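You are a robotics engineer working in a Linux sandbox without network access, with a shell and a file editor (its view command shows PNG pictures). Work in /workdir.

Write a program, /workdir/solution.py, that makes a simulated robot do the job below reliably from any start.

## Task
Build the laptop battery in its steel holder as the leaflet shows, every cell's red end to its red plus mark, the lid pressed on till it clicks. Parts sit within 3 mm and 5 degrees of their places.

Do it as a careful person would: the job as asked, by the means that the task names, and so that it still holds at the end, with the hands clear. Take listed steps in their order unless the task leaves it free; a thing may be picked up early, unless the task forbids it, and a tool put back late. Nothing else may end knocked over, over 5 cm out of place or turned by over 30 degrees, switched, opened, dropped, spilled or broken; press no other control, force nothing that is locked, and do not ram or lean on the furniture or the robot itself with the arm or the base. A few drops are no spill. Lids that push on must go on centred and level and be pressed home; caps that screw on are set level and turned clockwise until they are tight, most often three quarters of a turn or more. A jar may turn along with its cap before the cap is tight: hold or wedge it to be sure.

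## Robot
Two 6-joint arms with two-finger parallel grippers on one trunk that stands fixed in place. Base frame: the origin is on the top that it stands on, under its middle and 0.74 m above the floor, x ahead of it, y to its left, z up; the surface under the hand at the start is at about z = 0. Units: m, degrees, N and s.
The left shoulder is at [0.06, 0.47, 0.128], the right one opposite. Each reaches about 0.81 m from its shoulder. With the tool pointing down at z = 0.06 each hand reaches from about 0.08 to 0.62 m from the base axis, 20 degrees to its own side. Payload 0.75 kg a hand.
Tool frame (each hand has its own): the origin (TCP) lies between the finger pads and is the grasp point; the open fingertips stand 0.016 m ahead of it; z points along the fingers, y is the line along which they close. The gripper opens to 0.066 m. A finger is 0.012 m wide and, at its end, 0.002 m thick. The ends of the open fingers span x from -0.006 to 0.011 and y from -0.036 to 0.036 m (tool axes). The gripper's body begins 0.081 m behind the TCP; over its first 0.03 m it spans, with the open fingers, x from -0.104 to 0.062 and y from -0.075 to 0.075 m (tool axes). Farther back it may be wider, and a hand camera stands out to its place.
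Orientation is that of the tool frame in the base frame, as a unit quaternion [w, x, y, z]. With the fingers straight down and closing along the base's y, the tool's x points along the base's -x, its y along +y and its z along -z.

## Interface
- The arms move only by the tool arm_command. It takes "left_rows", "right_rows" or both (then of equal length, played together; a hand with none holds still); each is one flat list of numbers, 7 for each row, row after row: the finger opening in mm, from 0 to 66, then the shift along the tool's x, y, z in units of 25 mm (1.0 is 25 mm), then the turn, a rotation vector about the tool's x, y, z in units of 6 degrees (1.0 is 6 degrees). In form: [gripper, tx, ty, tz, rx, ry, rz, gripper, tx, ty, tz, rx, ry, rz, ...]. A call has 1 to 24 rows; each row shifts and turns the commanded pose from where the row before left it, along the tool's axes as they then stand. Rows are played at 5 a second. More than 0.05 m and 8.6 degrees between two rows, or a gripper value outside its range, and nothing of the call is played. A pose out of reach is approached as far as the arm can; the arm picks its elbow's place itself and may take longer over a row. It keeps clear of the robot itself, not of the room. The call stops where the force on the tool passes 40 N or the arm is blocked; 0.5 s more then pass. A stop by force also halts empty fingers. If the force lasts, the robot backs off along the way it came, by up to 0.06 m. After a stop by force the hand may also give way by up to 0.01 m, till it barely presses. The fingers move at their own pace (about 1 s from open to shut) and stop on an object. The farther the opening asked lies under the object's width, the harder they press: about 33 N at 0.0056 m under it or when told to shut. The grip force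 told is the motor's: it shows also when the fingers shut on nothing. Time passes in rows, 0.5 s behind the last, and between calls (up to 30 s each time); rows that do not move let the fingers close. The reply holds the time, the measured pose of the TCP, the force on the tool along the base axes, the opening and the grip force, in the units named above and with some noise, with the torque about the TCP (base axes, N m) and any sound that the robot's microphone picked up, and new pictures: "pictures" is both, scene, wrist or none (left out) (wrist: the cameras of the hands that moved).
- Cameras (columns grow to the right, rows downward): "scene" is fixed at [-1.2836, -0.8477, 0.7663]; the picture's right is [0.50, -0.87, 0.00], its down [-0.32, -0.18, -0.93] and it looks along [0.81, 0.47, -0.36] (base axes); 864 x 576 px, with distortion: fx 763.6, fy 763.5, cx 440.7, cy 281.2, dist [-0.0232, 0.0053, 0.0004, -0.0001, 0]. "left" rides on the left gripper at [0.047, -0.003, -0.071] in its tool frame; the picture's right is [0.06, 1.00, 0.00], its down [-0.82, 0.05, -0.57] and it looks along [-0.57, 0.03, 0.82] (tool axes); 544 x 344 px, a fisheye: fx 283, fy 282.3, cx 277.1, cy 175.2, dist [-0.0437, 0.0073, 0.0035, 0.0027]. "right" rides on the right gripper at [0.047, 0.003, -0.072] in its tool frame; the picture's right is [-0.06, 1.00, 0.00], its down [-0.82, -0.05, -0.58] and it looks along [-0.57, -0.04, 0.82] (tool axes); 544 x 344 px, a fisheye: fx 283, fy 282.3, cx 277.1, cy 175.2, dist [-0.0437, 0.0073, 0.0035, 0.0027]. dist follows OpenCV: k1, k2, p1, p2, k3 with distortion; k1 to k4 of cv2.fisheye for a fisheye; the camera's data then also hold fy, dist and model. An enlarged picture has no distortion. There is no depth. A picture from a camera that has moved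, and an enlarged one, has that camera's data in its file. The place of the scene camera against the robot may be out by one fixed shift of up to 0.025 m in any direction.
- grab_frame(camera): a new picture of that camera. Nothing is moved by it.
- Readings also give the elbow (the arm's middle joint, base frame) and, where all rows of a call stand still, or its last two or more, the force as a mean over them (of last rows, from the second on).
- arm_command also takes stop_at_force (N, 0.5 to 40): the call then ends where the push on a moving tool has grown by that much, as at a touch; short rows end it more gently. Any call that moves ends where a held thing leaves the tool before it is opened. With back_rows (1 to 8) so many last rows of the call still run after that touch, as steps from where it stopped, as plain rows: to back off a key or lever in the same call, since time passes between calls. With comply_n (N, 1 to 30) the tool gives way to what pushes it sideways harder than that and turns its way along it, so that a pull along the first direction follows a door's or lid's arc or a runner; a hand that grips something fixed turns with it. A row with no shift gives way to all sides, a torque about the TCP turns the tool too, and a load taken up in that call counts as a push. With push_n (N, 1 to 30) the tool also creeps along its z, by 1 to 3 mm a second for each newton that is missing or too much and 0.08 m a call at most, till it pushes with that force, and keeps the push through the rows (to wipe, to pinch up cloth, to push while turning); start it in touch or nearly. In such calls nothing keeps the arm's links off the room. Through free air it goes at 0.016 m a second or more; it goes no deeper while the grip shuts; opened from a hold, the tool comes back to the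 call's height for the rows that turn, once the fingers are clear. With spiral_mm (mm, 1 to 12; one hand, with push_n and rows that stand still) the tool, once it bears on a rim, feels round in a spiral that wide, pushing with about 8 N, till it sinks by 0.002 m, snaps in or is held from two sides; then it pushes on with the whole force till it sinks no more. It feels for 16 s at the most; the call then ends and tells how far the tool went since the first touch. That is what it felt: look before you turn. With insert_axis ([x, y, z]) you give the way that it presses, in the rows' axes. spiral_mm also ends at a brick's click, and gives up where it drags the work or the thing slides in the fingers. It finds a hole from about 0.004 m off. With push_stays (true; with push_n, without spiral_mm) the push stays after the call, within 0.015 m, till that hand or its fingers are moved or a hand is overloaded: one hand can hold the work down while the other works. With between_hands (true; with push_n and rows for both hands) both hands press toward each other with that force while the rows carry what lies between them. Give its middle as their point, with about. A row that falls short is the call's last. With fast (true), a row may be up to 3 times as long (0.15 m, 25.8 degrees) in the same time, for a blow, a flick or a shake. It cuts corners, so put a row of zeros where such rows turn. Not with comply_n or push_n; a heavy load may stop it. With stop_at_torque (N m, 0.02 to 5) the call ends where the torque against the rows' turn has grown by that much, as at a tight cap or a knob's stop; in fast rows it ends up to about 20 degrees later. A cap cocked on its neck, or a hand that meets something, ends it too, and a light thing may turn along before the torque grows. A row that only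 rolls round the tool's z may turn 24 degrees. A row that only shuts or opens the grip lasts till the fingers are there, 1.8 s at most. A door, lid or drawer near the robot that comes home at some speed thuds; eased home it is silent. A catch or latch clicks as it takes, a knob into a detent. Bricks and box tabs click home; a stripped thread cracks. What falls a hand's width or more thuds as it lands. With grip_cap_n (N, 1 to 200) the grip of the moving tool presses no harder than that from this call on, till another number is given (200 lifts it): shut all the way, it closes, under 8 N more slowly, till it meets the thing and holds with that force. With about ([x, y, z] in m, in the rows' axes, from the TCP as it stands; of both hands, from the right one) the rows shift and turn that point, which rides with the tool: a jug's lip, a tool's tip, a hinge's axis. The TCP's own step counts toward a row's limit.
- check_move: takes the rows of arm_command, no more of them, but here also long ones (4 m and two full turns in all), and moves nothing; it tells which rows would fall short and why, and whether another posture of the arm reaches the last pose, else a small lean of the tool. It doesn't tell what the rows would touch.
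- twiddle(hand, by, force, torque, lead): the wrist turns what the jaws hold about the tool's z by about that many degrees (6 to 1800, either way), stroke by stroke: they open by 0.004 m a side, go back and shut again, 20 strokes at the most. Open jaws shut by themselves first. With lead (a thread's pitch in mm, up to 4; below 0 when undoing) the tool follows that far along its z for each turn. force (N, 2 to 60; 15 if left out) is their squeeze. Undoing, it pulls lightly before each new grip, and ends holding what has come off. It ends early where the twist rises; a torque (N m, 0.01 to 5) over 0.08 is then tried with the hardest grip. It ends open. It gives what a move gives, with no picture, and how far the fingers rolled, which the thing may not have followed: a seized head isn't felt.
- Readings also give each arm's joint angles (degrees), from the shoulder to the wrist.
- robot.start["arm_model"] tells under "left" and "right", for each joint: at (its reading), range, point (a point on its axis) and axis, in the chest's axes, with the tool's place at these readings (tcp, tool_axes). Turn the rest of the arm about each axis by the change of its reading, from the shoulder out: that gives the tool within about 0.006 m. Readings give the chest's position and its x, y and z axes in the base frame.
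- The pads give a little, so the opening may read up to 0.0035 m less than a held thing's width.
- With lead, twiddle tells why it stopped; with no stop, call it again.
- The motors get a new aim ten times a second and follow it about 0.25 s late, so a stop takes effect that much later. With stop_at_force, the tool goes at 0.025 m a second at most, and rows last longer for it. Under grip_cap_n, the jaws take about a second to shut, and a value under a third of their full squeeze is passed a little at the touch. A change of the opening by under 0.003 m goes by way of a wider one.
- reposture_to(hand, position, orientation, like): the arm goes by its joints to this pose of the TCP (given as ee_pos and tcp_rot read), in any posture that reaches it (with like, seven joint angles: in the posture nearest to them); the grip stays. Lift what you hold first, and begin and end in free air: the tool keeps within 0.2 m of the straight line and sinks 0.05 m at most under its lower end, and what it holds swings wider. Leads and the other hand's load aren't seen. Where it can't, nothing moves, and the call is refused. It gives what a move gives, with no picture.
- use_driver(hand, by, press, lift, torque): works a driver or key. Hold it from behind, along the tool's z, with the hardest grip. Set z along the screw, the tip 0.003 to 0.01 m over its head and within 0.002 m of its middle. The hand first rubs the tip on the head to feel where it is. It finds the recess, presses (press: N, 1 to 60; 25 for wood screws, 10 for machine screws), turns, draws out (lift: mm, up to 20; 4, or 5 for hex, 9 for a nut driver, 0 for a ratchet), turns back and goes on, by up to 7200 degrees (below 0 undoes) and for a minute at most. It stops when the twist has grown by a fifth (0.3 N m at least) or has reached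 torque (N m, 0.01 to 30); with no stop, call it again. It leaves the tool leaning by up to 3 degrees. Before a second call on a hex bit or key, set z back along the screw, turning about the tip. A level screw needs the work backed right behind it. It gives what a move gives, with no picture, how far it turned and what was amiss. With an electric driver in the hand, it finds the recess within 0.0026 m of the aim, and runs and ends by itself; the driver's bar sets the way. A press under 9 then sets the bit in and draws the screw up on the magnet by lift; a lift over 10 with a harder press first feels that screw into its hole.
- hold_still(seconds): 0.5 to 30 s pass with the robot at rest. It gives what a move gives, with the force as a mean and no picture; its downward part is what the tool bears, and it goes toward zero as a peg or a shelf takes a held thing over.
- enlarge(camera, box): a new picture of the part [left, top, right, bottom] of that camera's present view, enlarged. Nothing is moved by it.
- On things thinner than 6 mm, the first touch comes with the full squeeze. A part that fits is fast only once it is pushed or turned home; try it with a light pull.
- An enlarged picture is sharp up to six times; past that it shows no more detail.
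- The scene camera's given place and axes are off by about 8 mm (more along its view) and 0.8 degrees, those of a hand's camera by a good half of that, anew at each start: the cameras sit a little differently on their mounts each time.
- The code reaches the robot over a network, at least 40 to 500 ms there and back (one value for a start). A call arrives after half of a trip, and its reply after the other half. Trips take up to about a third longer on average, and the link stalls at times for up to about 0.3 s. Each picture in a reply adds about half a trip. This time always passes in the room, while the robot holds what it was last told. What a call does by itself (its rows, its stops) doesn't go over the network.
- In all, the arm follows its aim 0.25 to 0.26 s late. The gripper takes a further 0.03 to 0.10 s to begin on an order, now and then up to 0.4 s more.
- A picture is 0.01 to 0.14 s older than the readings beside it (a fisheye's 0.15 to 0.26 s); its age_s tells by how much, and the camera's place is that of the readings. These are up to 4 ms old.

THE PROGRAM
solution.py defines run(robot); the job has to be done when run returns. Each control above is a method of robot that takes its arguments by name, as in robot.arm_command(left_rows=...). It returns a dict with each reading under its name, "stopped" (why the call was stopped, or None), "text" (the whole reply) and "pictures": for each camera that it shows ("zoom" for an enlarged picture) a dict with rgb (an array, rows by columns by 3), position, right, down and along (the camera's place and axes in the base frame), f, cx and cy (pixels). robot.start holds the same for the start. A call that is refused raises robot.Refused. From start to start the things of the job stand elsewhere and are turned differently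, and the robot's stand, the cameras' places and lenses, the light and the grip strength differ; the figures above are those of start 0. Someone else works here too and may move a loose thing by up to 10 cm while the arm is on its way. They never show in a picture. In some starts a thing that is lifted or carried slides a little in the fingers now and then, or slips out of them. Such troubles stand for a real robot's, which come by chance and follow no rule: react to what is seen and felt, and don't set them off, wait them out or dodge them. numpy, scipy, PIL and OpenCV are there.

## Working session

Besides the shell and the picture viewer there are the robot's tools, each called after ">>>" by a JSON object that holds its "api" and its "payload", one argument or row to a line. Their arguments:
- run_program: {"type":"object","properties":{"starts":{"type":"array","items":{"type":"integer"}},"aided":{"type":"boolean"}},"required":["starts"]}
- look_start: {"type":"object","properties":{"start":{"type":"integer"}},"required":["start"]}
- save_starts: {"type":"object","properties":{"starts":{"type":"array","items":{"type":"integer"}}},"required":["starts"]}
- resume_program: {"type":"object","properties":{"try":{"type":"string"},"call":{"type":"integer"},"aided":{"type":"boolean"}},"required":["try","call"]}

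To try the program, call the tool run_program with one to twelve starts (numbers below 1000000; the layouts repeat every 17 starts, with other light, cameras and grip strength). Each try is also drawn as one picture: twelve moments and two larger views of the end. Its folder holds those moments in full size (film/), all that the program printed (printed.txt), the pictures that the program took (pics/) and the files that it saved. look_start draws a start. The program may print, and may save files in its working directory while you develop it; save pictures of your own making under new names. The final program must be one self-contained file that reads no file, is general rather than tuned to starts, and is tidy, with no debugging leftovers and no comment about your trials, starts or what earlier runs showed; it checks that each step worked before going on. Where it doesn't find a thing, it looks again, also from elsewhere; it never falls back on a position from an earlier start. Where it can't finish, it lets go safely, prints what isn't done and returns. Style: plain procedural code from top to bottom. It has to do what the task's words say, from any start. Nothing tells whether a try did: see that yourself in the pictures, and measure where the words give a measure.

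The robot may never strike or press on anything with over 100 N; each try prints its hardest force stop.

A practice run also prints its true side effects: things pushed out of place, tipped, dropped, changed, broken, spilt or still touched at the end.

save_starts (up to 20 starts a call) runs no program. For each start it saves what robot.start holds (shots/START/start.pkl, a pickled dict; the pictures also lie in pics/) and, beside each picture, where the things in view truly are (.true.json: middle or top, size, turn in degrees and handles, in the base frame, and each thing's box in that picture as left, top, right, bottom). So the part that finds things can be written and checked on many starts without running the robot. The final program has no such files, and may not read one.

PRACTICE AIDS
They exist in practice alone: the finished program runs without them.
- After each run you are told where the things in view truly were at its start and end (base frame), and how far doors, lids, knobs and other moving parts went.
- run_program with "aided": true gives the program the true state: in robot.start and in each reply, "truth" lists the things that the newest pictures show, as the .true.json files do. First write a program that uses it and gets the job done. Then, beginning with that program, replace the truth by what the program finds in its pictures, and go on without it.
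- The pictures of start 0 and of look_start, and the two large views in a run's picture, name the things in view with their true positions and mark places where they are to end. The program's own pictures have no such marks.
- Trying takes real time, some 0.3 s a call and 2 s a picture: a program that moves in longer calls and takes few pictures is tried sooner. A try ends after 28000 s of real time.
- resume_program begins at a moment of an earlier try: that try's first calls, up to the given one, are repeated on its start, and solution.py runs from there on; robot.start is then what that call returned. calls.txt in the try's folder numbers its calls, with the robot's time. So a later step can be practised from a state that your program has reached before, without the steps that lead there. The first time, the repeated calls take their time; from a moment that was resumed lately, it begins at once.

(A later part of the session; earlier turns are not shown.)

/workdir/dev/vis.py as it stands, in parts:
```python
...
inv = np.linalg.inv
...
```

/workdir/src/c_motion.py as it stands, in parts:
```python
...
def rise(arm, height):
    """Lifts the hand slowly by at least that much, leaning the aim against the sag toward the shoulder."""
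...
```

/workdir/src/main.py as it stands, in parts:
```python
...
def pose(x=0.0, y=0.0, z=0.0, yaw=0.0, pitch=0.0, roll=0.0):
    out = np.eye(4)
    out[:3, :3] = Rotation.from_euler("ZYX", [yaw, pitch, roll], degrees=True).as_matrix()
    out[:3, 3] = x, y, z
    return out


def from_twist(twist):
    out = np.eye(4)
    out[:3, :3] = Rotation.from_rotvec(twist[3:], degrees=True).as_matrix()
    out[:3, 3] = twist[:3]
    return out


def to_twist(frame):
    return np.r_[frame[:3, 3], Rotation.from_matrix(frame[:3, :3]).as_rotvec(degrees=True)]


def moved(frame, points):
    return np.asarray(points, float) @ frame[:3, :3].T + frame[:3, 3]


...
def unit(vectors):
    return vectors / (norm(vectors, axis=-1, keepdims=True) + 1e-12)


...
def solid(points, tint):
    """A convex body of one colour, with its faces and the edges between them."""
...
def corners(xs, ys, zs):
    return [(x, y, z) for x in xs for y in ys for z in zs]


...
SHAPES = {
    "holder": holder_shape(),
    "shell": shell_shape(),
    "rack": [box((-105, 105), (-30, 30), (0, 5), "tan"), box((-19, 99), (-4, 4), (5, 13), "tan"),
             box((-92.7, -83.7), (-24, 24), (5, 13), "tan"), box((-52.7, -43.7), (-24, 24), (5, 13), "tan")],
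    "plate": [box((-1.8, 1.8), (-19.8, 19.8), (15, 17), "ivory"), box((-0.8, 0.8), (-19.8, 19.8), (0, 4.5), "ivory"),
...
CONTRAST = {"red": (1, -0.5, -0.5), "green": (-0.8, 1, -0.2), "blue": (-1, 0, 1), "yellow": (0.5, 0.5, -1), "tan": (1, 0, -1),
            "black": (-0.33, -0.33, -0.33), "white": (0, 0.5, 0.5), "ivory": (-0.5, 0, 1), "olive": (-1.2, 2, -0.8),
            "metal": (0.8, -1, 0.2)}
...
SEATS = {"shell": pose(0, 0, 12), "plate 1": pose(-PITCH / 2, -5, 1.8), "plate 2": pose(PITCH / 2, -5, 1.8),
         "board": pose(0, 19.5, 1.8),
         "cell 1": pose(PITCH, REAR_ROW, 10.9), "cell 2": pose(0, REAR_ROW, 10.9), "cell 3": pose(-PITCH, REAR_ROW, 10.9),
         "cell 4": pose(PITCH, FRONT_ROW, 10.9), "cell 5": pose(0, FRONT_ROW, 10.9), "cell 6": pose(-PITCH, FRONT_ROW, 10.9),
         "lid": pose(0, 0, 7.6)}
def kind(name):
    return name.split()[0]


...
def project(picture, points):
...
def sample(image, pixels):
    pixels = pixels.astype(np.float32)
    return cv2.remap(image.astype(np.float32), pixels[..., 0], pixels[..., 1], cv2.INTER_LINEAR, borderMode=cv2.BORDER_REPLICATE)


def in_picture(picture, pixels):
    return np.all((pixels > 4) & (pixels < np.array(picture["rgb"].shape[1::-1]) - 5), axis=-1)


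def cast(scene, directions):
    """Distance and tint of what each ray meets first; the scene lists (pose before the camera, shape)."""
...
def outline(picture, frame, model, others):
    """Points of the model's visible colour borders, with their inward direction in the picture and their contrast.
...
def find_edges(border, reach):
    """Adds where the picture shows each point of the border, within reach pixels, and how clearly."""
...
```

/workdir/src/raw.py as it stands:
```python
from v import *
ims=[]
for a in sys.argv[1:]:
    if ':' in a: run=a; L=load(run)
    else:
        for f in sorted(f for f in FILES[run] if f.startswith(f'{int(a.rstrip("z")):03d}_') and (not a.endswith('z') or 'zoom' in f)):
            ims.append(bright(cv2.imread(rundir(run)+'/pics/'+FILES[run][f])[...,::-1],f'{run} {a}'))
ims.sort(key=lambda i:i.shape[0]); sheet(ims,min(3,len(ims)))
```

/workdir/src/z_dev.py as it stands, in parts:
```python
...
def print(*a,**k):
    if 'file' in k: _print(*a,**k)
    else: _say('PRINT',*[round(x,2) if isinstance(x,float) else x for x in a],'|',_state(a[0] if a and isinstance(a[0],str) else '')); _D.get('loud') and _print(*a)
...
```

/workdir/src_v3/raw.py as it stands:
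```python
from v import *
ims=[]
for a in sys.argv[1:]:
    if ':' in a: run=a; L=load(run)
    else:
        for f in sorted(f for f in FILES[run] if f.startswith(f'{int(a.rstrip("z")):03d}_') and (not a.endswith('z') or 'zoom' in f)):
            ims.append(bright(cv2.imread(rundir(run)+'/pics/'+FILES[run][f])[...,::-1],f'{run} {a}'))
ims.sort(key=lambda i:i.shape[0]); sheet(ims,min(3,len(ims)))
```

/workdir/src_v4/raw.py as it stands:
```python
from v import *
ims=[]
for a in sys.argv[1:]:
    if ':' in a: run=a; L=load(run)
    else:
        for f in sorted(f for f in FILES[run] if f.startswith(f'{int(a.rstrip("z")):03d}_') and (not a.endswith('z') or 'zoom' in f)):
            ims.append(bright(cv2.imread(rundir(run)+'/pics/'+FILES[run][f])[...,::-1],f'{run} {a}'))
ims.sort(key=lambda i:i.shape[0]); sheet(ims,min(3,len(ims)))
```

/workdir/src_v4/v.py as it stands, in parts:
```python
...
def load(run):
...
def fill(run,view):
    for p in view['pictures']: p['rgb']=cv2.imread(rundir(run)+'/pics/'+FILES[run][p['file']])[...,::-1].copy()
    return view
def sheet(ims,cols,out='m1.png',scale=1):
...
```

```bash
cd /workdir/src && python3 -W ignore raw.py 30:25 205z 264z 30:23 167z 201z 508z 647z
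```

```text
(no output)
```

View /workdir/pics/m1.png

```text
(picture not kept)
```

```bash
cd /workdir/src && cat > t9.py <<'EOF'
# plate lean by the profile of its top
from v import *
def prof(view,seat,k=-1,top=17):
    picture=view['pictures'][k]
    xs,ys=np.arange(-8,8.01,0.1),np.arange(-16,16.1)
    grid=moved(inv(view['camera'])@seat,corners(xs,ys,(top,)))
    pixels=project(picture,grid)
    free=((cast(view['others'],unit(grid))[1]=='')&in_picture(picture,pixels)).reshape(len(xs),-1).all(0)
    if free.sum()<6: return None
    return xs,np.median(sample(picture['rgb'],pixels.reshape(len(xs),-1,2)).min(2)[:,free],1)
def lean(p,W=38):
    xs,v=p; rise=gaussian_filter1d(v,2,order=1)
    s=rise[:-W]-rise[W:]
    return xs[s.argmax()+W//2], xs[rise.argmax()], xs[rise.argmin()]
if __name__=='__main__':
  rows=[]
  for run in ['26:%d'%s for s in (17,18,19,21,22,23,26,27,28)]+['30:22','30:23','30:25','30:26']:
    L=load(run); T=None; cnt=0
    for t,k,r in L:
        if isinstance(r,dict) and 'truth' in r: T=r['truth']
        if t=='measure' and k['names'][0][:5]=='plate' and tuple(k['doubt'])==(1,1,0.02,0.02,6,0.5):
            cnt+=1
            if cnt>34: break
            name=k['names'][0]; fill(run,k['view'])
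            seat=k['things']['shell']@SEATS[name]
            sh=[x for x in T if 'holder' in x['name']]; tilt=-1
            if sh:
                S=pose(*1000*np.array(sh[0]['centre']),sh[0]['yaw'])
                for x in T:
                    if 'plate' in x['name'] and norm(moved(inv(S),1000*np.array(x['centre']))[:2]-SEATS[name][:2,3])<14: tilt=x['tilt']
            cam=moved(inv(seat),k['view']['camera'][:3,3])
            rows.append(dict(run=run,n=k['n'],name=name,tilt=tilt,cam=cam,z=prof(k['view'],seat) if len(k['view']['pictures'])>1 else None,w=prof(k['view'],seat,0),np=len(k['view']['pictures'])))
  pickle.dump(rows,open('/tmp/lean.pkl','wb'))
EOF
python3 -W ignore t9.py && cat > t10.py <<'EOF'
from t9 import *
rows=pickle.load(open('/tmp/lean.pkl','rb'))
G={}
for r in rows:
    key=(int(round(r['cam'][0]/25)*25), r['np'], abs(r['cam'][1])>40)
    G.setdefault(key,[]).append(r)
for key in sorted(G):
    g=G[key]
    for src in 'zw':
        up=np.array([lean(r[src]) for r in g if r['tilt']==0 and r[src] is not None])
        ot=['%.1ft%d'%(lean(r[src])[0],r['tilt']) for r in g if r['tilt']>0 and r[src] is not None]
        if len(up) or ot: print(key,src,len(up),*( (up.mean(0),up.std(0),'[%.1f %.1f]'%(up[:,0].min(),up[:,0].max())) if len(up) else ()),' '.join(ot[:12]))
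EOF
python3 -W ignore t10.py
```

```text
(-200, 2, np.False_) w 10 [-0.46 -2.53  2.02] [0.88 0.93 1.01] [-2.7 0.5] 
(-175, 2, np.False_) w 3 [-0.17 -2.6   2.17] [0.33 0.08 0.66] [-0.6 0.2] -3.9t8
(-125, 2, np.False_) z 28 [-0.09 -2.    1.79] [0.56 0.55 0.57] [-1.6 0.6] -1.4t7
(-125, 2, np.False_) w 28 [-0.11 -2.09  1.92] [0.6  0.62 0.63] [-1.8 0.8] -1.5t7
(-100, 2, np.False_) z 2 [-0.45 -2.3   1.45] [0.35 0.4  0.35] [-0.8 -0.1] 
(-100, 2, np.False_) w 2 [-0.45 -2.5   1.65] [0.35 0.5  0.25] [-0.8 -0.1] 
(-75, 2, np.False_) z 9 [ 0.38 -1.49  2.26] [0.3  0.31 0.3 ] [-0.2 0.7] -1.8t9 -1.8t9 -1.8t9 2.0t8 -1.6t8
(-75, 2, np.False_) w 9 [ 0.32 -1.61  2.28] [0.29 0.33 0.24] [-0.3 0.6] -2.0t9 -1.9t9 -1.9t9 2.1t8 -1.6t8
(-50, 1, np.False_) w 1 [-0.1 -2.   1.8] [0. 0. 0.] [-0.1 -0.1] -1.3t7 -0.6t5 -0.5t4 -0.6t4 -1.9t8 -1.3t5 -0.6t3 -1.6t8 -1.2t7
(-50, 2, np.False_) z 32 [ 0.46 -3.06  2.35] [0.19 0.4  0.19] [0.2 0.8] -1.8t9 -0.5t4 1.6t5 2.0t7 1.8t8
(-50, 2, np.False_) w 32 [ 0.47 -1.63  2.38] [0.19 0.58 0.21] [0.2 0.8] -1.8t9 -0.6t4 1.7t5 2.1t7 1.9t8
(-25, 1, np.False_) w 1 [ 0.6 -1.3  2.5] [0. 0. 0.] [0.6 0.6] 1.7t5 -0.2t2 -0.5t5 0.6t4 1.0t3
(-25, 2, np.False_) z 6 [ 0.05 -2.75  1.88] [0.43 0.44 0.41] [-0.5 0.8] -1.4t8
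(-25, 2, np.False_) w 6 [ 0.32 -1.67  2.13] [0.35 0.64 0.36] [-0.1 0.9] -1.7t8
(-25, 2, np.True_) z 1 [ 0.5 -2.3  2.4] [0. 0. 0.] [0.5 0.5] 
(-25, 2, np.True_) w 1 [ 0.5 -2.5  2.4] [0. 0. 0.] [0.5 0.5] 
(0, 2, np.False_) z 8 [ 0.4  -2.11  2.49] [0.62 0.68 0.7 ] [-0.5 1.6] 2.8t8 1.7t5 -1.2t8 2.3t7 -1.4t9 -1.3t9 -1.4t9 -1.4t9 -1.4t9 -1.4t9 -1.3t9 -1.4t9
(0, 2, np.False_) w 4 [ 0.35 -2.03  2.25] [0.8  1.03 0.87] [-0.4 1.7] 1.8t5 -1.1t8 2.4t7 -1.4t9 -1.5t9 -1.6t9 -1.5t9 -1.5t9 -1.5t9 -1.5t9 -1.5t9 -1.5t9
(0, 2, np.True_) z 18 [ 0.81 -2.06  2.72] [0.23 0.19 0.27] [0.6 1.4] 2.8t9 -0.5t3 -1.6t9 2.9t9 -1.2t7 2.9t8
(0, 2, np.True_) w 18 [ 0.79 -2.09  2.76] [0.25 0.33 0.25] [0.5 1.4] 2.9t9 -0.6t3 -1.7t9 3.0t9 -1.2t7 2.8t8
(25, 1, np.False_) w 0 0.1t9 0.2t5 -1.2t9 0.2t9 -1.1t9 -1.0t8 -0.1t5 -1.1t9 -0.9t9 0.9t9 -0.9t9 -0.9t9
(25, 2, np.False_) z 3 [ 1.   -0.87  3.83] [0.08 0.05 0.21] [0.9 1.1] -1.4t9 -1.3t9 -1.4t9 -1.4t9 3.1t9 3.1t9
(25, 2, np.False_) w 3 [ 0.9  -0.97  4.  ] [0.08 0.05 0.22] [0.8 1.0] -1.5t9 -1.4t9 -1.4t9 -1.5t9 3.0t9 3.0t9
(50, 1, np.False_) w 5 [ 0.86 -1.12  3.16] [0.38 0.31 0.87] [0.3 1.4] -1.4t10 -0.9t9 -1.2t9 1.3t3
(50, 2, np.False_) z 11 [ 0.75 -1.14  4.13] [0.24 0.24 0.55] [0.3 1.2] 
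(50, 2, np.False_) w 11 [ 0.72 -1.25  2.87] [0.28 0.25 0.64] [0.3 1.2] 
(50, 2, np.True_) w 5 [ 0.56 -2.    2.48] [0.33 1.51 0.44] [0.1 1.1] 
(75, 2, np.False_) z 4 [ 0.07 -2.95  2.67] [1.43 0.59 0.55] [-2.0 1.4] -0.9t9
(75, 2, np.False_) w 4 [ 0.82 -2.2   2.82] [0.85 1.35 0.61] [-0.5 1.7] -1.2t9
(75, 2, np.True_) w 5 [ 0.64 -1.78  2.5 ] [0.15 0.82 0.11] [0.5 0.9] -1.6t9 -1.3t9
(100, 2, np.False_) z 0 3.3t8
(100, 2, np.False_) w 0 3.4t8
(125, 2, np.False_) z 11 [ 1.1  -0.85  4.06] [0.29 0.29 1.52] [0.7 1.7] 
(125, 2, np.False_) w 11 [ 1.06 -1.12  3.21] [0.31 0.39 0.27] [0.6 1.7] 
```

```bash
cd /workdir/src && cat > t10.py <<'EOF'
from t9 import *
rows=pickle.load(open('/tmp/lean.pkl','rb'))
for name in ('plate 1','plate 2'):
    g=[r for r in rows if r['name']==name and r['tilt']==0 and r['z'] is not None and abs(r['cam'][0])<140]
    A=np.array([(1,r['cam'][0]/(r['cam'][2]-17)) for r in g]); b=np.array([lean(r['z'])[0] for r in g])
    x=np.linalg.lstsq(A,b,rcond=None)[0]; k=abs(A@x-b)<0.8; x=np.linalg.lstsq(A[k],b[k],rcond=None)[0]
    print(name,len(g),k.sum(),x,(A@x-b)[k].std())
    print([ (r['run'],r['n'],round(lean(r['z'])[0],1),int(r['cam'][0])) for r,kk in zip(g,k) if not kk])
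EOF
python3 -W ignore t10.py; cat > t11.py <<'EOF'
# rectified mean picture of the empty slots
from v import *
ims=[]
for run in ['26:17','26:19','26:23','30:25']:
    L=load(run)
    for t,k,r in L:
        if t=='measure' and k['names']==['shell'] and len(k['view']['pictures'])>1 and 'plate 2' not in k['riders'] and 'plate 1' in k['riders']:
            fill(run,k['view']); sh=k['after']['shell']; p=k['view']['pictures'][1]
            cam=moved(inv(sh),k['view']['camera'][:3,3]); x0=np.sign(cam[0])*36.19
            xs,ys=np.meshgrid(np.arange(-12,12,0.06)+x0,np.arange(-30,20,0.12))
            px=project(p,moved(inv(k['view']['camera'])@sh,np.c_[xs.ravel(),ys.ravel(),np.full(xs.size,8)])).reshape(xs.shape+(2,))
            im=np.ascontiguousarray((255*(sample(p['rgb'],px)/255)**.45).astype(np.uint8))
            for d in (-3.3,-2,0,2,3.3): cv2.line(im,(int((d+12)/.06),0),(int((d+12)/.06),60),(255,255,0))
            cv2.putText(im,'%s %d cam %.0f'%(run,k['n'],cam[0]-x0),(3,400),0,.5,(255,255,0)); ims.append(im)
sheet(ims[:8],4)
EOF
python3 -W ignore t11.py
```

```text
plate 1 61 59 [0.66 0.46] 0.2670722113210585
[('26:18', 761, np.float64(-1.2), -118), ('26:28', 945, np.float64(-0.8), -111)]
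plate 2 72 64 [0.61 0.59] 0.31539570741047496
[('26:17', 1050, np.float64(-0.5), -12), ('26:19', 240, np.float64(1.4), -5), ('26:19', 244, np.float64(-2.0), 82), ('26:19', 924, np.float64(-0.5), -20), ('26:28', 842, np.float64(-1.6), -118), ('26:28', 845, np.float64(1.6), -10), ('30:23', 644, np.float64(-1.6), -122), ('30:26', 284, np.float64(-0.5), 81)]
```

View /workdir/pics/m1.png

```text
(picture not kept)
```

```bash
cd /workdir/src && cat dims.py; cat > t12.py <<'EOF'
from v import *
for run in ['26:%d'%s for s in (17,18,19,21,22,23,26,27,28)]+['30:22','30:23','30:25','30:26']:
    L=load(run); X=[]
    for t,k,r in L:
        if t=='measure' and k['names']==['shell'] and k['doubt'][0]==0.7 and len(k['riders'])<5:
            X.append(to_twist(inv(k['after']['holder'])@k['after']['shell'])[[0,1,5]])
    X=np.array(X); print(run,len(X),X.mean(0),X.std(0))
EOF
python3 -W ignore t12.py
```

```text
from v import *
def cell(p): return [rod(((p['a'],p['r']-.6),(p['a']+.6,p['r']),(p['b'],p['r'])),"green"), rod(((p['b'],p['r']+p['dr']),(p['c']-.3,p['r']+p['dr']),(p['c'],p['r']-.3)),"red"), rod(((p['a']-p['t'],p['d']),(p['a'],p['d'])),"metal"), rod(((p['c'],8.5),(32.3,8.4)),"hidden")]
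def rack(p): return [box((-p['l'],p['l']),(-p['w'],p['w']),(0,p['h']),"tan")]
def board(p): return [box((-55,55),(-p['t'],p['t']),(0,16),"olive"), box((-p['l'],p['l']),(p['y0'],p['y1']),(p['z0'],p['z1']),"blue")]
def cost(recs,shape,doubt):
    c=[]
    for rec in recs:
        view,P=rec['view'],rec['P']; lens=inv(view['camera']); model=[(np.eye(4),shape)]
        rec['x']=x=fit([view],model,lambda _,x:lens@P@from_twist(x),doubt,rec['x'],(3,2))
        b=outline(view['pictures'][-1],lens@P@from_twist(x),model,view['others']); find_edges(b,4)
        m=norm(b['edges']-b['pixels'],axis=1); c.append(np.average(np.where(b['clear']>.3,m**2/(m**2+1),1),weights=b['worth']))
    return np.mean(c)
def go(kd,fn,p,steps,doubt,z,ns):
    recs=[]
    for run,nn in ns.items():
        seen=set()
        for t,k,r in load(run):
            if t=='measure' and kind(k['names'][0])==kd and k['n'] in nn and k['n'] not in seen:
                seen.add(k['n']); view=fill(run,k['view']); th=dict(k['things']); SHAPES[kd]=fn(p); measure(view,th,k['names'],k['doubt'],(4,2,0,0,0,0) if kd!='rack' else k['spans'])
                P=th[k['names'][0]].copy()
                if z is not None and P[2,3]<20: P[2,3]=z
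                recs.append(dict(view=view,P=P,x=np.zeros(6)))
    cost(recs,fn(p),doubt)
    for it in range(2):
        for k,s in steps.items():
            vs=p[k]+s*np.array([-2,-1,0,1,2])/(1+it); cs=[cost(recs,fn({**p,k:v}),doubt) for v in vs]; p[k]=round(vs[np.argmin(cs)],2)
        print(p,min(cs))
    print(np.array([r['x'] for r in recs]))
    ims=[]
    for r in recs[:6]:
        SHAPES[kd]=fn(p); q=r['view']['pictures'][-1]; im=bright(q['rgb'],''); overlay(im,q,r['view'],{kd:r['P']@from_twist(r['x'])},[kd]); ims.append(im)
    return ims
if sys.argv[1]=='cell': sheet(go('cell',cell,dict(a=-32.3,b=20.5,c=31,r=9,dr=0.05,d=6.9,t=.15),dict(b=.3,c=.3,r=.05,d=.2),(3,3,1,.01,.3,2),14,{'14:0':(297,346,395,294,343),'14:2':(223,220)}),3)
else:
    pass
    sheet(go('board',board,dict(t=.8,l=13.6,y0=.8,y1=5.7,z0=9.5,z1=16.5),dict(y1=.15,l=.2,z0=.5,y0=.15,z1=.3),(3,1,.3,1,.5,2),5,{'14:0':(200,217,220)}),3,'m2.png')
26:17 15 [-0.17  0.6  -0.04] [0.39 0.44 0.08]
26:18 18 [-0.08  0.2   0.12] [0.76 0.22 0.09]
26:19 17 [-0.73  0.69 -0.02] [0.41 0.37 0.08]
26:21 30 [-0.41  0.25  0.01] [0.94 0.24 0.06]
26:22 10 [0.63 0.01 0.02] [0.35 0.12 0.07]
26:23 15 [-0.28  0.44  0.01] [0.67 0.21 0.08]
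26:26 18 [-0.52  0.58 -0.04] [0.44 0.25 0.06]
26:27 9 [-0.07 -0.04  0.03] [0.38 0.21 0.11]
26:28 17 [-0.66  0.04 -0.03] [0.79 0.32 0.05]
30:22 21 [-0.4  -0.09 -0.01] [0.35 0.09 0.06]
30:23 17 [ 0.2   0.77 -0.02] [1.   0.23 0.07]
30:25 44 [ 0.53 -0.07  0.04] [0.7  0.22 0.05]
30:26 18 [-1.01  0.8  -0.08] [1.28 0.17 0.05]
```

```bash
cd /workdir/src && cat > ba.py <<'EOF'
# bundle adjustment of the holder's and the shell's dimensions
from v import *
P0=dict(bx=107.45,bw=4.5,by0=12.2,by=28.35,bx0=91.8,bz=18.2,bc=1.8,bcz=16.4,yx0=-100,yx1=100,yy0=-46.8,yy1=-35.85,yz=12.1,
 L=107,W=27.65,H=12.1,fz=1.85,r0=16.36,r1=30.92,rw=6.4,pitch=72.38,rear=6.02,front=-16.12,c0=18.9,c1=28.27,cy0=-.2,cy1=1.8,d0=22.55,d1=24.6,dy0=-3.94,dy1=5.54,
 m0=-27,m1=-22.65,my0=.74,my1=2.8,sy0=21.15,sy1=25.7,sz=9.1,sl=105.5,kx=57.5,ky=18)
def B(xs,ys,zs,t): return (corners(xs,ys,zs),t)
def raw(p):
    globals().update({'_'+k:v for k,v in p.items()})
    h=[B((-125,125),(-48,48),(0,11.5),"steel"),B((_yx0,_yx1),(_yy0,_yy1),(_yz-.1,_yz),"yellow")]
    bar=[(0,12),(0,_bcz),(_bc,_bz),(_bw,_bz),(_bw,12)]
    for a in (-1,1):
        for b in (-1,1):
            h.append(([(a*(_bx+d),b*y,z) for d,z in bar for y in (_by0,_by+.1)],"blue"))
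            h.append(([(a*x,b*(_by+d),z) for d,z in bar for x in (_bx0,_bx+_bw)],"blue"))
    f=_fz-.05
    s=[B((-_L,_L),(-_W+.05,_W-.05),(0,f),"black"),B((-105,105),(15.7,_ky),(f,10.5),"black"),B((-105,105),(-6.3,-3.8),(f,10.5),"black"),B((-_sl,_sl),(_sy0,_sy1),(f,_sz),"white")]
    wall=[(0,0),(0,_H-.5),(0.5,_H),(1.5,_H),(1.5,0)]
    for a in (-1,1):
        s.append(([(x,a*(_W-d),z) for d,z in wall for x in (-_L+.5,_L-.5)],"black"))
        s.append(([(a*(_L-d),y,z) for d,z in wall for y in (-_W+.5,_W-.5)],"black"))
        s.append(B((a*_kx,a*_sl),(_ky,_sy0),(f,_sz),"white"))
        s+=[B((a*_pitch/2+b*2.1,a*_pitch/2+b*3),(-26,16),(f,8),"black") for b in (-1,1)]
    for x in (-_pitch,0,_pitch):
        for y in (_rear,_front):
            s+=[B((x+_r0,x+_r1),(y-_rw,y+_rw),(f,_fz),"red"),B((x+_c0,x+_c1),(y+_cy0,y+_cy1),(f,_fz+.02),"white"),B((x+_d0,x+_d1),(y+_dy0,y+_dy1),(f,_fz+.02),"white"),B((x+_m0,x+_m1),(y+_my0,y+_my1),(f,_fz+.02),"white")]
    return {'holder':h,'shell':s}
def setup(p):
    R=raw(p); out={}
    D=[raw({**p,k:p[k]+1e-3}) for k in p]
    for n in R:
        SHAPES[n]=[solid(*b) for b in R[n]]; E=[];J=[]
        for i,b in enumerate(SHAPES[n]):
            if b['tint'] in CONTRAST:
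                d=np.stack([(np.array(q[n][i][0])-b['points'])/1e-3 for q in D],-1)
                E+=[(b['points'][e],b['tint']) for e in b['ends']]; J+=[d[e] for e in b['ends']]
        out[n]=np.array([e[0] for e in E]),np.array([e[1] for e in E]),np.array(J)
    return out
def dpoints(S,pts,tints):
    E,T,J=S; a,b=E[:,0],E[:,1]; t=np.clip(np.einsum('nek,ek->ne',pts[:,None]-a,b-a)/np.sum((b-a)**2,1),0,1)
    d=norm(a+t[...,None]*(b-a)-pts[:,None],axis=2)+10*(tints[:,None]!=T); e=d.argmin(1); t=t[np.arange(len(e)),e][:,None,None]
    return J[e,0]*(1-t)+J[e,1]*t
if __name__=='__main__':
  recs=[]; runs=['26:%d'%s for s in (17,18,19,21,22,23,26,27,28)]+['30:22','30:23','30:25','30:26']
  for i,run in enumerate(runs):
    L=load(run); c=0; last=None
    for t,k,r in L:
        if t=='measure' and k['names']==['shell'] and k['doubt'][0]==0.7 and len(k['riders'])<5:
            cam=k['view']['camera'][:3,3]
            if any(q['i']==i and norm(q['view']['camera'][:3,3]-cam)<12 for q in recs): continue
            view=fill(run,k['view']); th=k['after']; lens=inv(view['camera'])
            hid=[(lens@th[n]@pose(*d),[dict(b,tint='hidden') for b in SHAPES[kind(n)]]) for n in th if n not in('holder','shell') and norm(th[n][:2,3]-th['shell'][:2,3])<120 for d in ((2,0,0),(-2,0,0),(0,2,0),(0,-1,0))]
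            recs.append(dict(i=i,n=k['n'],view=view,F=lens@th['holder'],others=view['others']+hid))
  print(len(recs)); p=dict(P0); keys=list(p); K=len(keys); off=np.zeros((len(runs),3))
  for it,reach in enumerate((4,3,3,2,2)):
    S=setup(p); N=K+3*len(runs)+6*len(recs); A=np.zeros((N,N)); g=np.zeros(N); tot=[]
    for j,q in enumerate(recs):
        o=off[q['i']]
        def place(n,o): return np.eye(4) if n=='holder' else pose(o[0],o[1],12,o[2])
        for pic in q['view']['pictures']:
            for n,m in (('holder','shell'),('shell','holder')):
                Fr=q['F']@place(n,o); b=outline(pic,Fr,[(np.eye(4),SHAPES[n])],q['others']+[(q['F']@place(m,o),SHAPES[m])])
                if len(b['points'])<6: continue
                z=pic['f']/283; rr=max(3,round(reach*z**.7)); find_edges(b,rr)
                f=lambda F,pts:np.sum((project(pic,moved(F,pts))-b['edges'])*b['inward'],1)
                r0=f(Fr,b['points']); G=np.transpose([(f(Fr,b['points']+1e-3*e)-r0)/1e-3 for e in np.eye(3)])
                J=np.c_[np.einsum('nk,nkp->np',G,dpoints(S[n],b['points'],b['tints'])),np.transpose([(f(q['F']@place(n,o+1e-3*e),b['points'])-r0)/1e-3 for e in np.eye(3)]),np.transpose([(f(q['F']@from_twist(1e-3*e)@place(n,o),b['points'])-r0)/1e-3 for e in np.eye(6)])]
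                w=b['clear']/(1+(r0/(.3*rr))**2)**2/16
                idx=np.r_[:K,K+3*q['i']:K+3*q['i']+3,K+3*len(runs)+6*j:K+3*len(runs)+6*j+6]
                A[np.ix_(idx,idx)]+=J.T@(w[:,None]*J); g[idx]+=J.T@(w*r0); tot.append(np.abs(r0[b['clear']>.5]))
    pr=np.r_[np.full(K,.3),np.tile([.3,.4,.1],len(runs)),np.tile([10,10,10,3,3,3],len(recs))]**-2.
    for k in ('pitch','yz'): pr[keys.index(k)]=1e8
    x0=np.r_[[p[k]-P0[k] for k in keys],off.ravel(),np.zeros(6*len(recs))]
    d=-np.linalg.solve(A+np.diag(pr),g+pr*x0)*(1.4 if it<4 else 1)
    for k,v in zip(keys,d): p[k]+=v
    off+=d[K:K+3*len(runs)].reshape(-1,3)
    for q,v in zip(recs,d[K+3*len(runs):].reshape(-1,6)): q['F']=q['F']@from_twist(v)
    print(it,np.median(np.concatenate(tot)),np.mean(np.concatenate(tot)),flush=True)
  print({k:'%.2f(%+.2f)'%(p[k],p[k]-P0[k]) for k in keys}); print(off.T)
  T=np.array([np.r_[(q['view']['camera']@q['F'])[2,3],np.degrees((q['view']['camera']@q['F'])[2,:2])] for q in recs]); print(T.mean(0),T.std(0))
  pickle.dump((p,off,recs),open('/tmp/ba.pkl','wb'))
EOF
time python3 -W ignore ba.py
```

```text
164
0 0.7519674966531439 1.3288709714331837
1 0.3190021503453118 0.5621816823865049
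2 0.23219384438569274 0.4367645712668931
3 0.20770975635261113 0.3781503645031647
4 0.19512063066505703 0.36827797103340726
{'bx': '107.98(+0.53)', 'bw': '4.67(+0.17)', 'by0': '12.30(+0.10)', 'by': '28.45(+0.10)', 'bx0': '91.98(+0.18)', 'bz': '18.41(+0.21)', 'bc': '1.85(+0.05)', 'bcz': '16.31(-0.09)', 'yx0': '-100.06(-0.06)', 'yx1': '100.26(+0.26)', 'yy0': '-47.22(-0.42)', 'yy1': '-36.26(-0.41)', 'yz': '12.10(+0.00)', 'L': '107.47(+0.47)', 'W': '27.71(+0.06)', 'H': '12.09(-0.01)', 'fz': '1.86(+0.01)', 'r0': '15.87(-0.49)', 'r1': '30.53(-0.39)', 'rw': '6.48(+0.08)', 'pitch': '72.38(-0.00)', 'rear': '6.09(+0.07)', 'front': '-16.10(+0.02)', 'c0': '18.43(-0.47)', 'c1': '27.88(-0.39)', 'cy0': '-0.26(-0.06)', 'cy1': '1.84(+0.04)', 'd0': '22.07(-0.48)', 'd1': '24.20(-0.40)', 'dy0': '-4.00(-0.06)', 'dy1': '5.61(+0.07)', 'm0': '-27.41(-0.41)', 'm1': '-23.04(-0.39)', 'my0': '0.67(-0.07)', 'my1': '2.86(+0.06)', 'sy0': '20.66(-0.49)', 'sy1': '25.84(+0.14)', 'sz': '9.19(+0.09)', 'sl': '105.65(+0.15)', 'kx': '57.49(-0.01)', 'ky': '17.89(-0.11)'}
[[-0.18  0.21 -0.08  0.11 -0.08 -0.02 -0.18  0.06 -0.07 -0.21 -0.   -0.24 -0.01]
 [ 0.43  0.08  0.55  0.01 -0.37 -0.    0.37 -0.44 -0.37 -0.43  0.51 -0.45  0.63]
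 [-0.03  0.08  0.02  0.05  0.01  0.07 -0.    0.01  0.02  0.04 -0.02  0.03 -0.02]]
[-1.61 -0.22 -0.2 ] [0.62 0.27 1.05]
real	1m35.924s
user	1m31.681s
sys	0m2.313s
```

```bash
cd /workdir/src && cat > t12.py <<'EOF'
from v import *
D=[];C=[];sz={}
for run in ['26:%d'%s for s in (17,18,19,21,22,23,26,27,28)]+['30:22','30:23','30:25','30:26','18:0','18:1','18:5','18:13']:
    L=load(run); X=[]; last=None
    for t,k,r in L:
        if isinstance(r,dict) and 'truth' in r:
            T=r['truth']
            for x in T: sz[x['name']]=x.get('size')
            sh=[x for x in T if 'shell' in x['name']]; pl=[1000*np.array(x['centre']) for x in T if 'plate' in x['name'] and x['tilt']==0 and x['centre'][2]>.02]
            if sh and len(pl)==2 and abs(norm(pl[0]-pl[1])-72)<3:
                S=pose(*1000*np.array(sh[0]['centre']),sh[0]['yaw']); q=moved(inv(S),pl); X.append(q[np.argsort(q[:,0])].ravel())
                ce=[moved(inv(S),1000*np.array(x['centre'])) for x in T if 'cell' in x['name'] and 'rack' not in x['name'] and abs(x['centre'][2]-.023)<.001]
                if last is None or len(ce)>=len(last): last=ce
    if X: D.append(np.mean(X,0)); C+=last
print(sz); print(np.mean(D,0),np.std(D,0)/len(D)**.5); C=np.array(C)
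for x in (-72,0,72):
    for y in (6,-16):
        k=norm(C[:,:2]-(x,y),axis=1)<6; print(k.sum(),C[k].mean(0),C[k].std(0))
EOF
python3 -W ignore t12.py
```

```text
{'steel battery holder': [0.25, 0.096, 0.018], 'lower battery shell': [0.214, 0.055, 0.012], 'contact plate': [0.004, 0.04, 0.017], 'protection board': [0.11, 0.006, 0.017], 'lithium cell': [0.065, 0.018, 0.018], 'battery lid': [0.218, 0.059, 0.014], 'leaflet': [0.42, 0.193, 0.265], 'slotted parts rack': [0.21, 0.06, 0.013], 'cell rack': [0.15, 0.184, 0.008]}
[-35.99  -5.04   4.89  35.84  -4.88   5.04] [0.06 0.12 0.02 0.04 0.1  0.08]
11 [-71.68   6.06   5.  ] [0.8  0.64 0.  ]
6 [-71.49 -15.96   5.  ] [0.42 0.54 0.  ]
10 [-0.09  6.32  5.  ] [0.3  0.52 0.  ]
8 [  0.13 -15.76   5.  ] [0.3  0.37 0.  ]
12 [71.85  5.88  5.  ] [0.48 0.71 0.  ]
11 [ 71.74 -15.96   5.  ] [0.36 0.49 0.  ]
```

```bash
cd /workdir/src && python3 - <<'EOF'
import pickle
p=pickle.load(open('/tmp/ba.pkl','rb'))[0]
s=71.9/72.38
q={k:round(float(v*s if k not in('bz','bcz','yz','H','fz','sz') else v),2) for k,v in p.items()}
q['fz']=2.0
t=open('ba.py').read()
t=t.replace("def B(xs","P0=%r\ndef B(xs"%q,1)
open('ba.py','w').write(t)
EOF
time python3 -W ignore ba.py
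```

```text
164
0 0.9017812413063517 1.378432282515936
1 0.3447338148502159 0.5632459297595335
2 0.23158550668988165 0.4298916252372993
3 0.20672378329772556 0.3734829459179666
4 0.19368927074108463 0.3627736738931285
{'bx': '107.77(+0.51)', 'bw': '4.61(-0.03)', 'by0': '12.29(+0.07)', 'by': '28.33(+0.06)', 'bx0': '91.60(+0.23)', 'bz': '18.34(-0.07)', 'bc': '1.92(+0.08)', 'bcz': '16.19(-0.12)', 'yx0': '-99.57(-0.17)', 'yx1': '99.81(+0.21)', 'yy0': '-46.96(-0.06)', 'yy1': '-36.07(-0.05)', 'yz': '12.10(+0.00)', 'L': '106.89(+0.14)', 'W': '27.52(-0.00)', 'H': '12.12(+0.03)', 'fz': '2.01(+0.01)', 'r0': '15.55(-0.21)', 'r1': '30.12(-0.21)', 'rw': '6.44(+0.00)', 'pitch': '71.90(-0.00)', 'rear': '6.05(-0.00)', 'front': '-16.00(-0.00)', 'c0': '18.09(-0.21)', 'c1': '27.48(-0.22)', 'cy0': '-0.25(-0.00)', 'cy1': '1.83(-0.00)', 'd0': '21.71(-0.22)', 'd1': '23.82(-0.22)', 'dy0': '-3.97(+0.00)', 'dy1': '5.57(-0.00)', 'm0': '-27.45(-0.22)', 'm1': '-23.10(-0.21)', 'my0': '0.67(+0.00)', 'my1': '2.84(+0.00)', 'sy0': '20.46(-0.06)', 'sy1': '25.67(-0.00)', 'sz': '9.21(+0.02)', 'sl': '105.07(+0.12)', 'kx': '57.11(+0.00)', 'ky': '17.78(+0.01)'}
[[-0.16  0.26 -0.41  0.14 -0.01 -0.07 -0.18  0.03 -0.1  -0.08  0.14 -0.25 -0.41]
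 [ 0.5   0.08  0.51 -0.03 -0.4  -0.04  0.39 -0.48 -0.41 -0.46  0.48 -0.48  0.61]
 [-0.01  0.09  0.03  0.06  0.01  0.08  0.    0.01  0.02  0.04 -0.01  0.03 -0.  ]]
[-0.81 -0.24 -0.2 ] [0.61 0.31 1.05]
real	1m22.678s
user	1m20.823s
sys	0m1.590s
```

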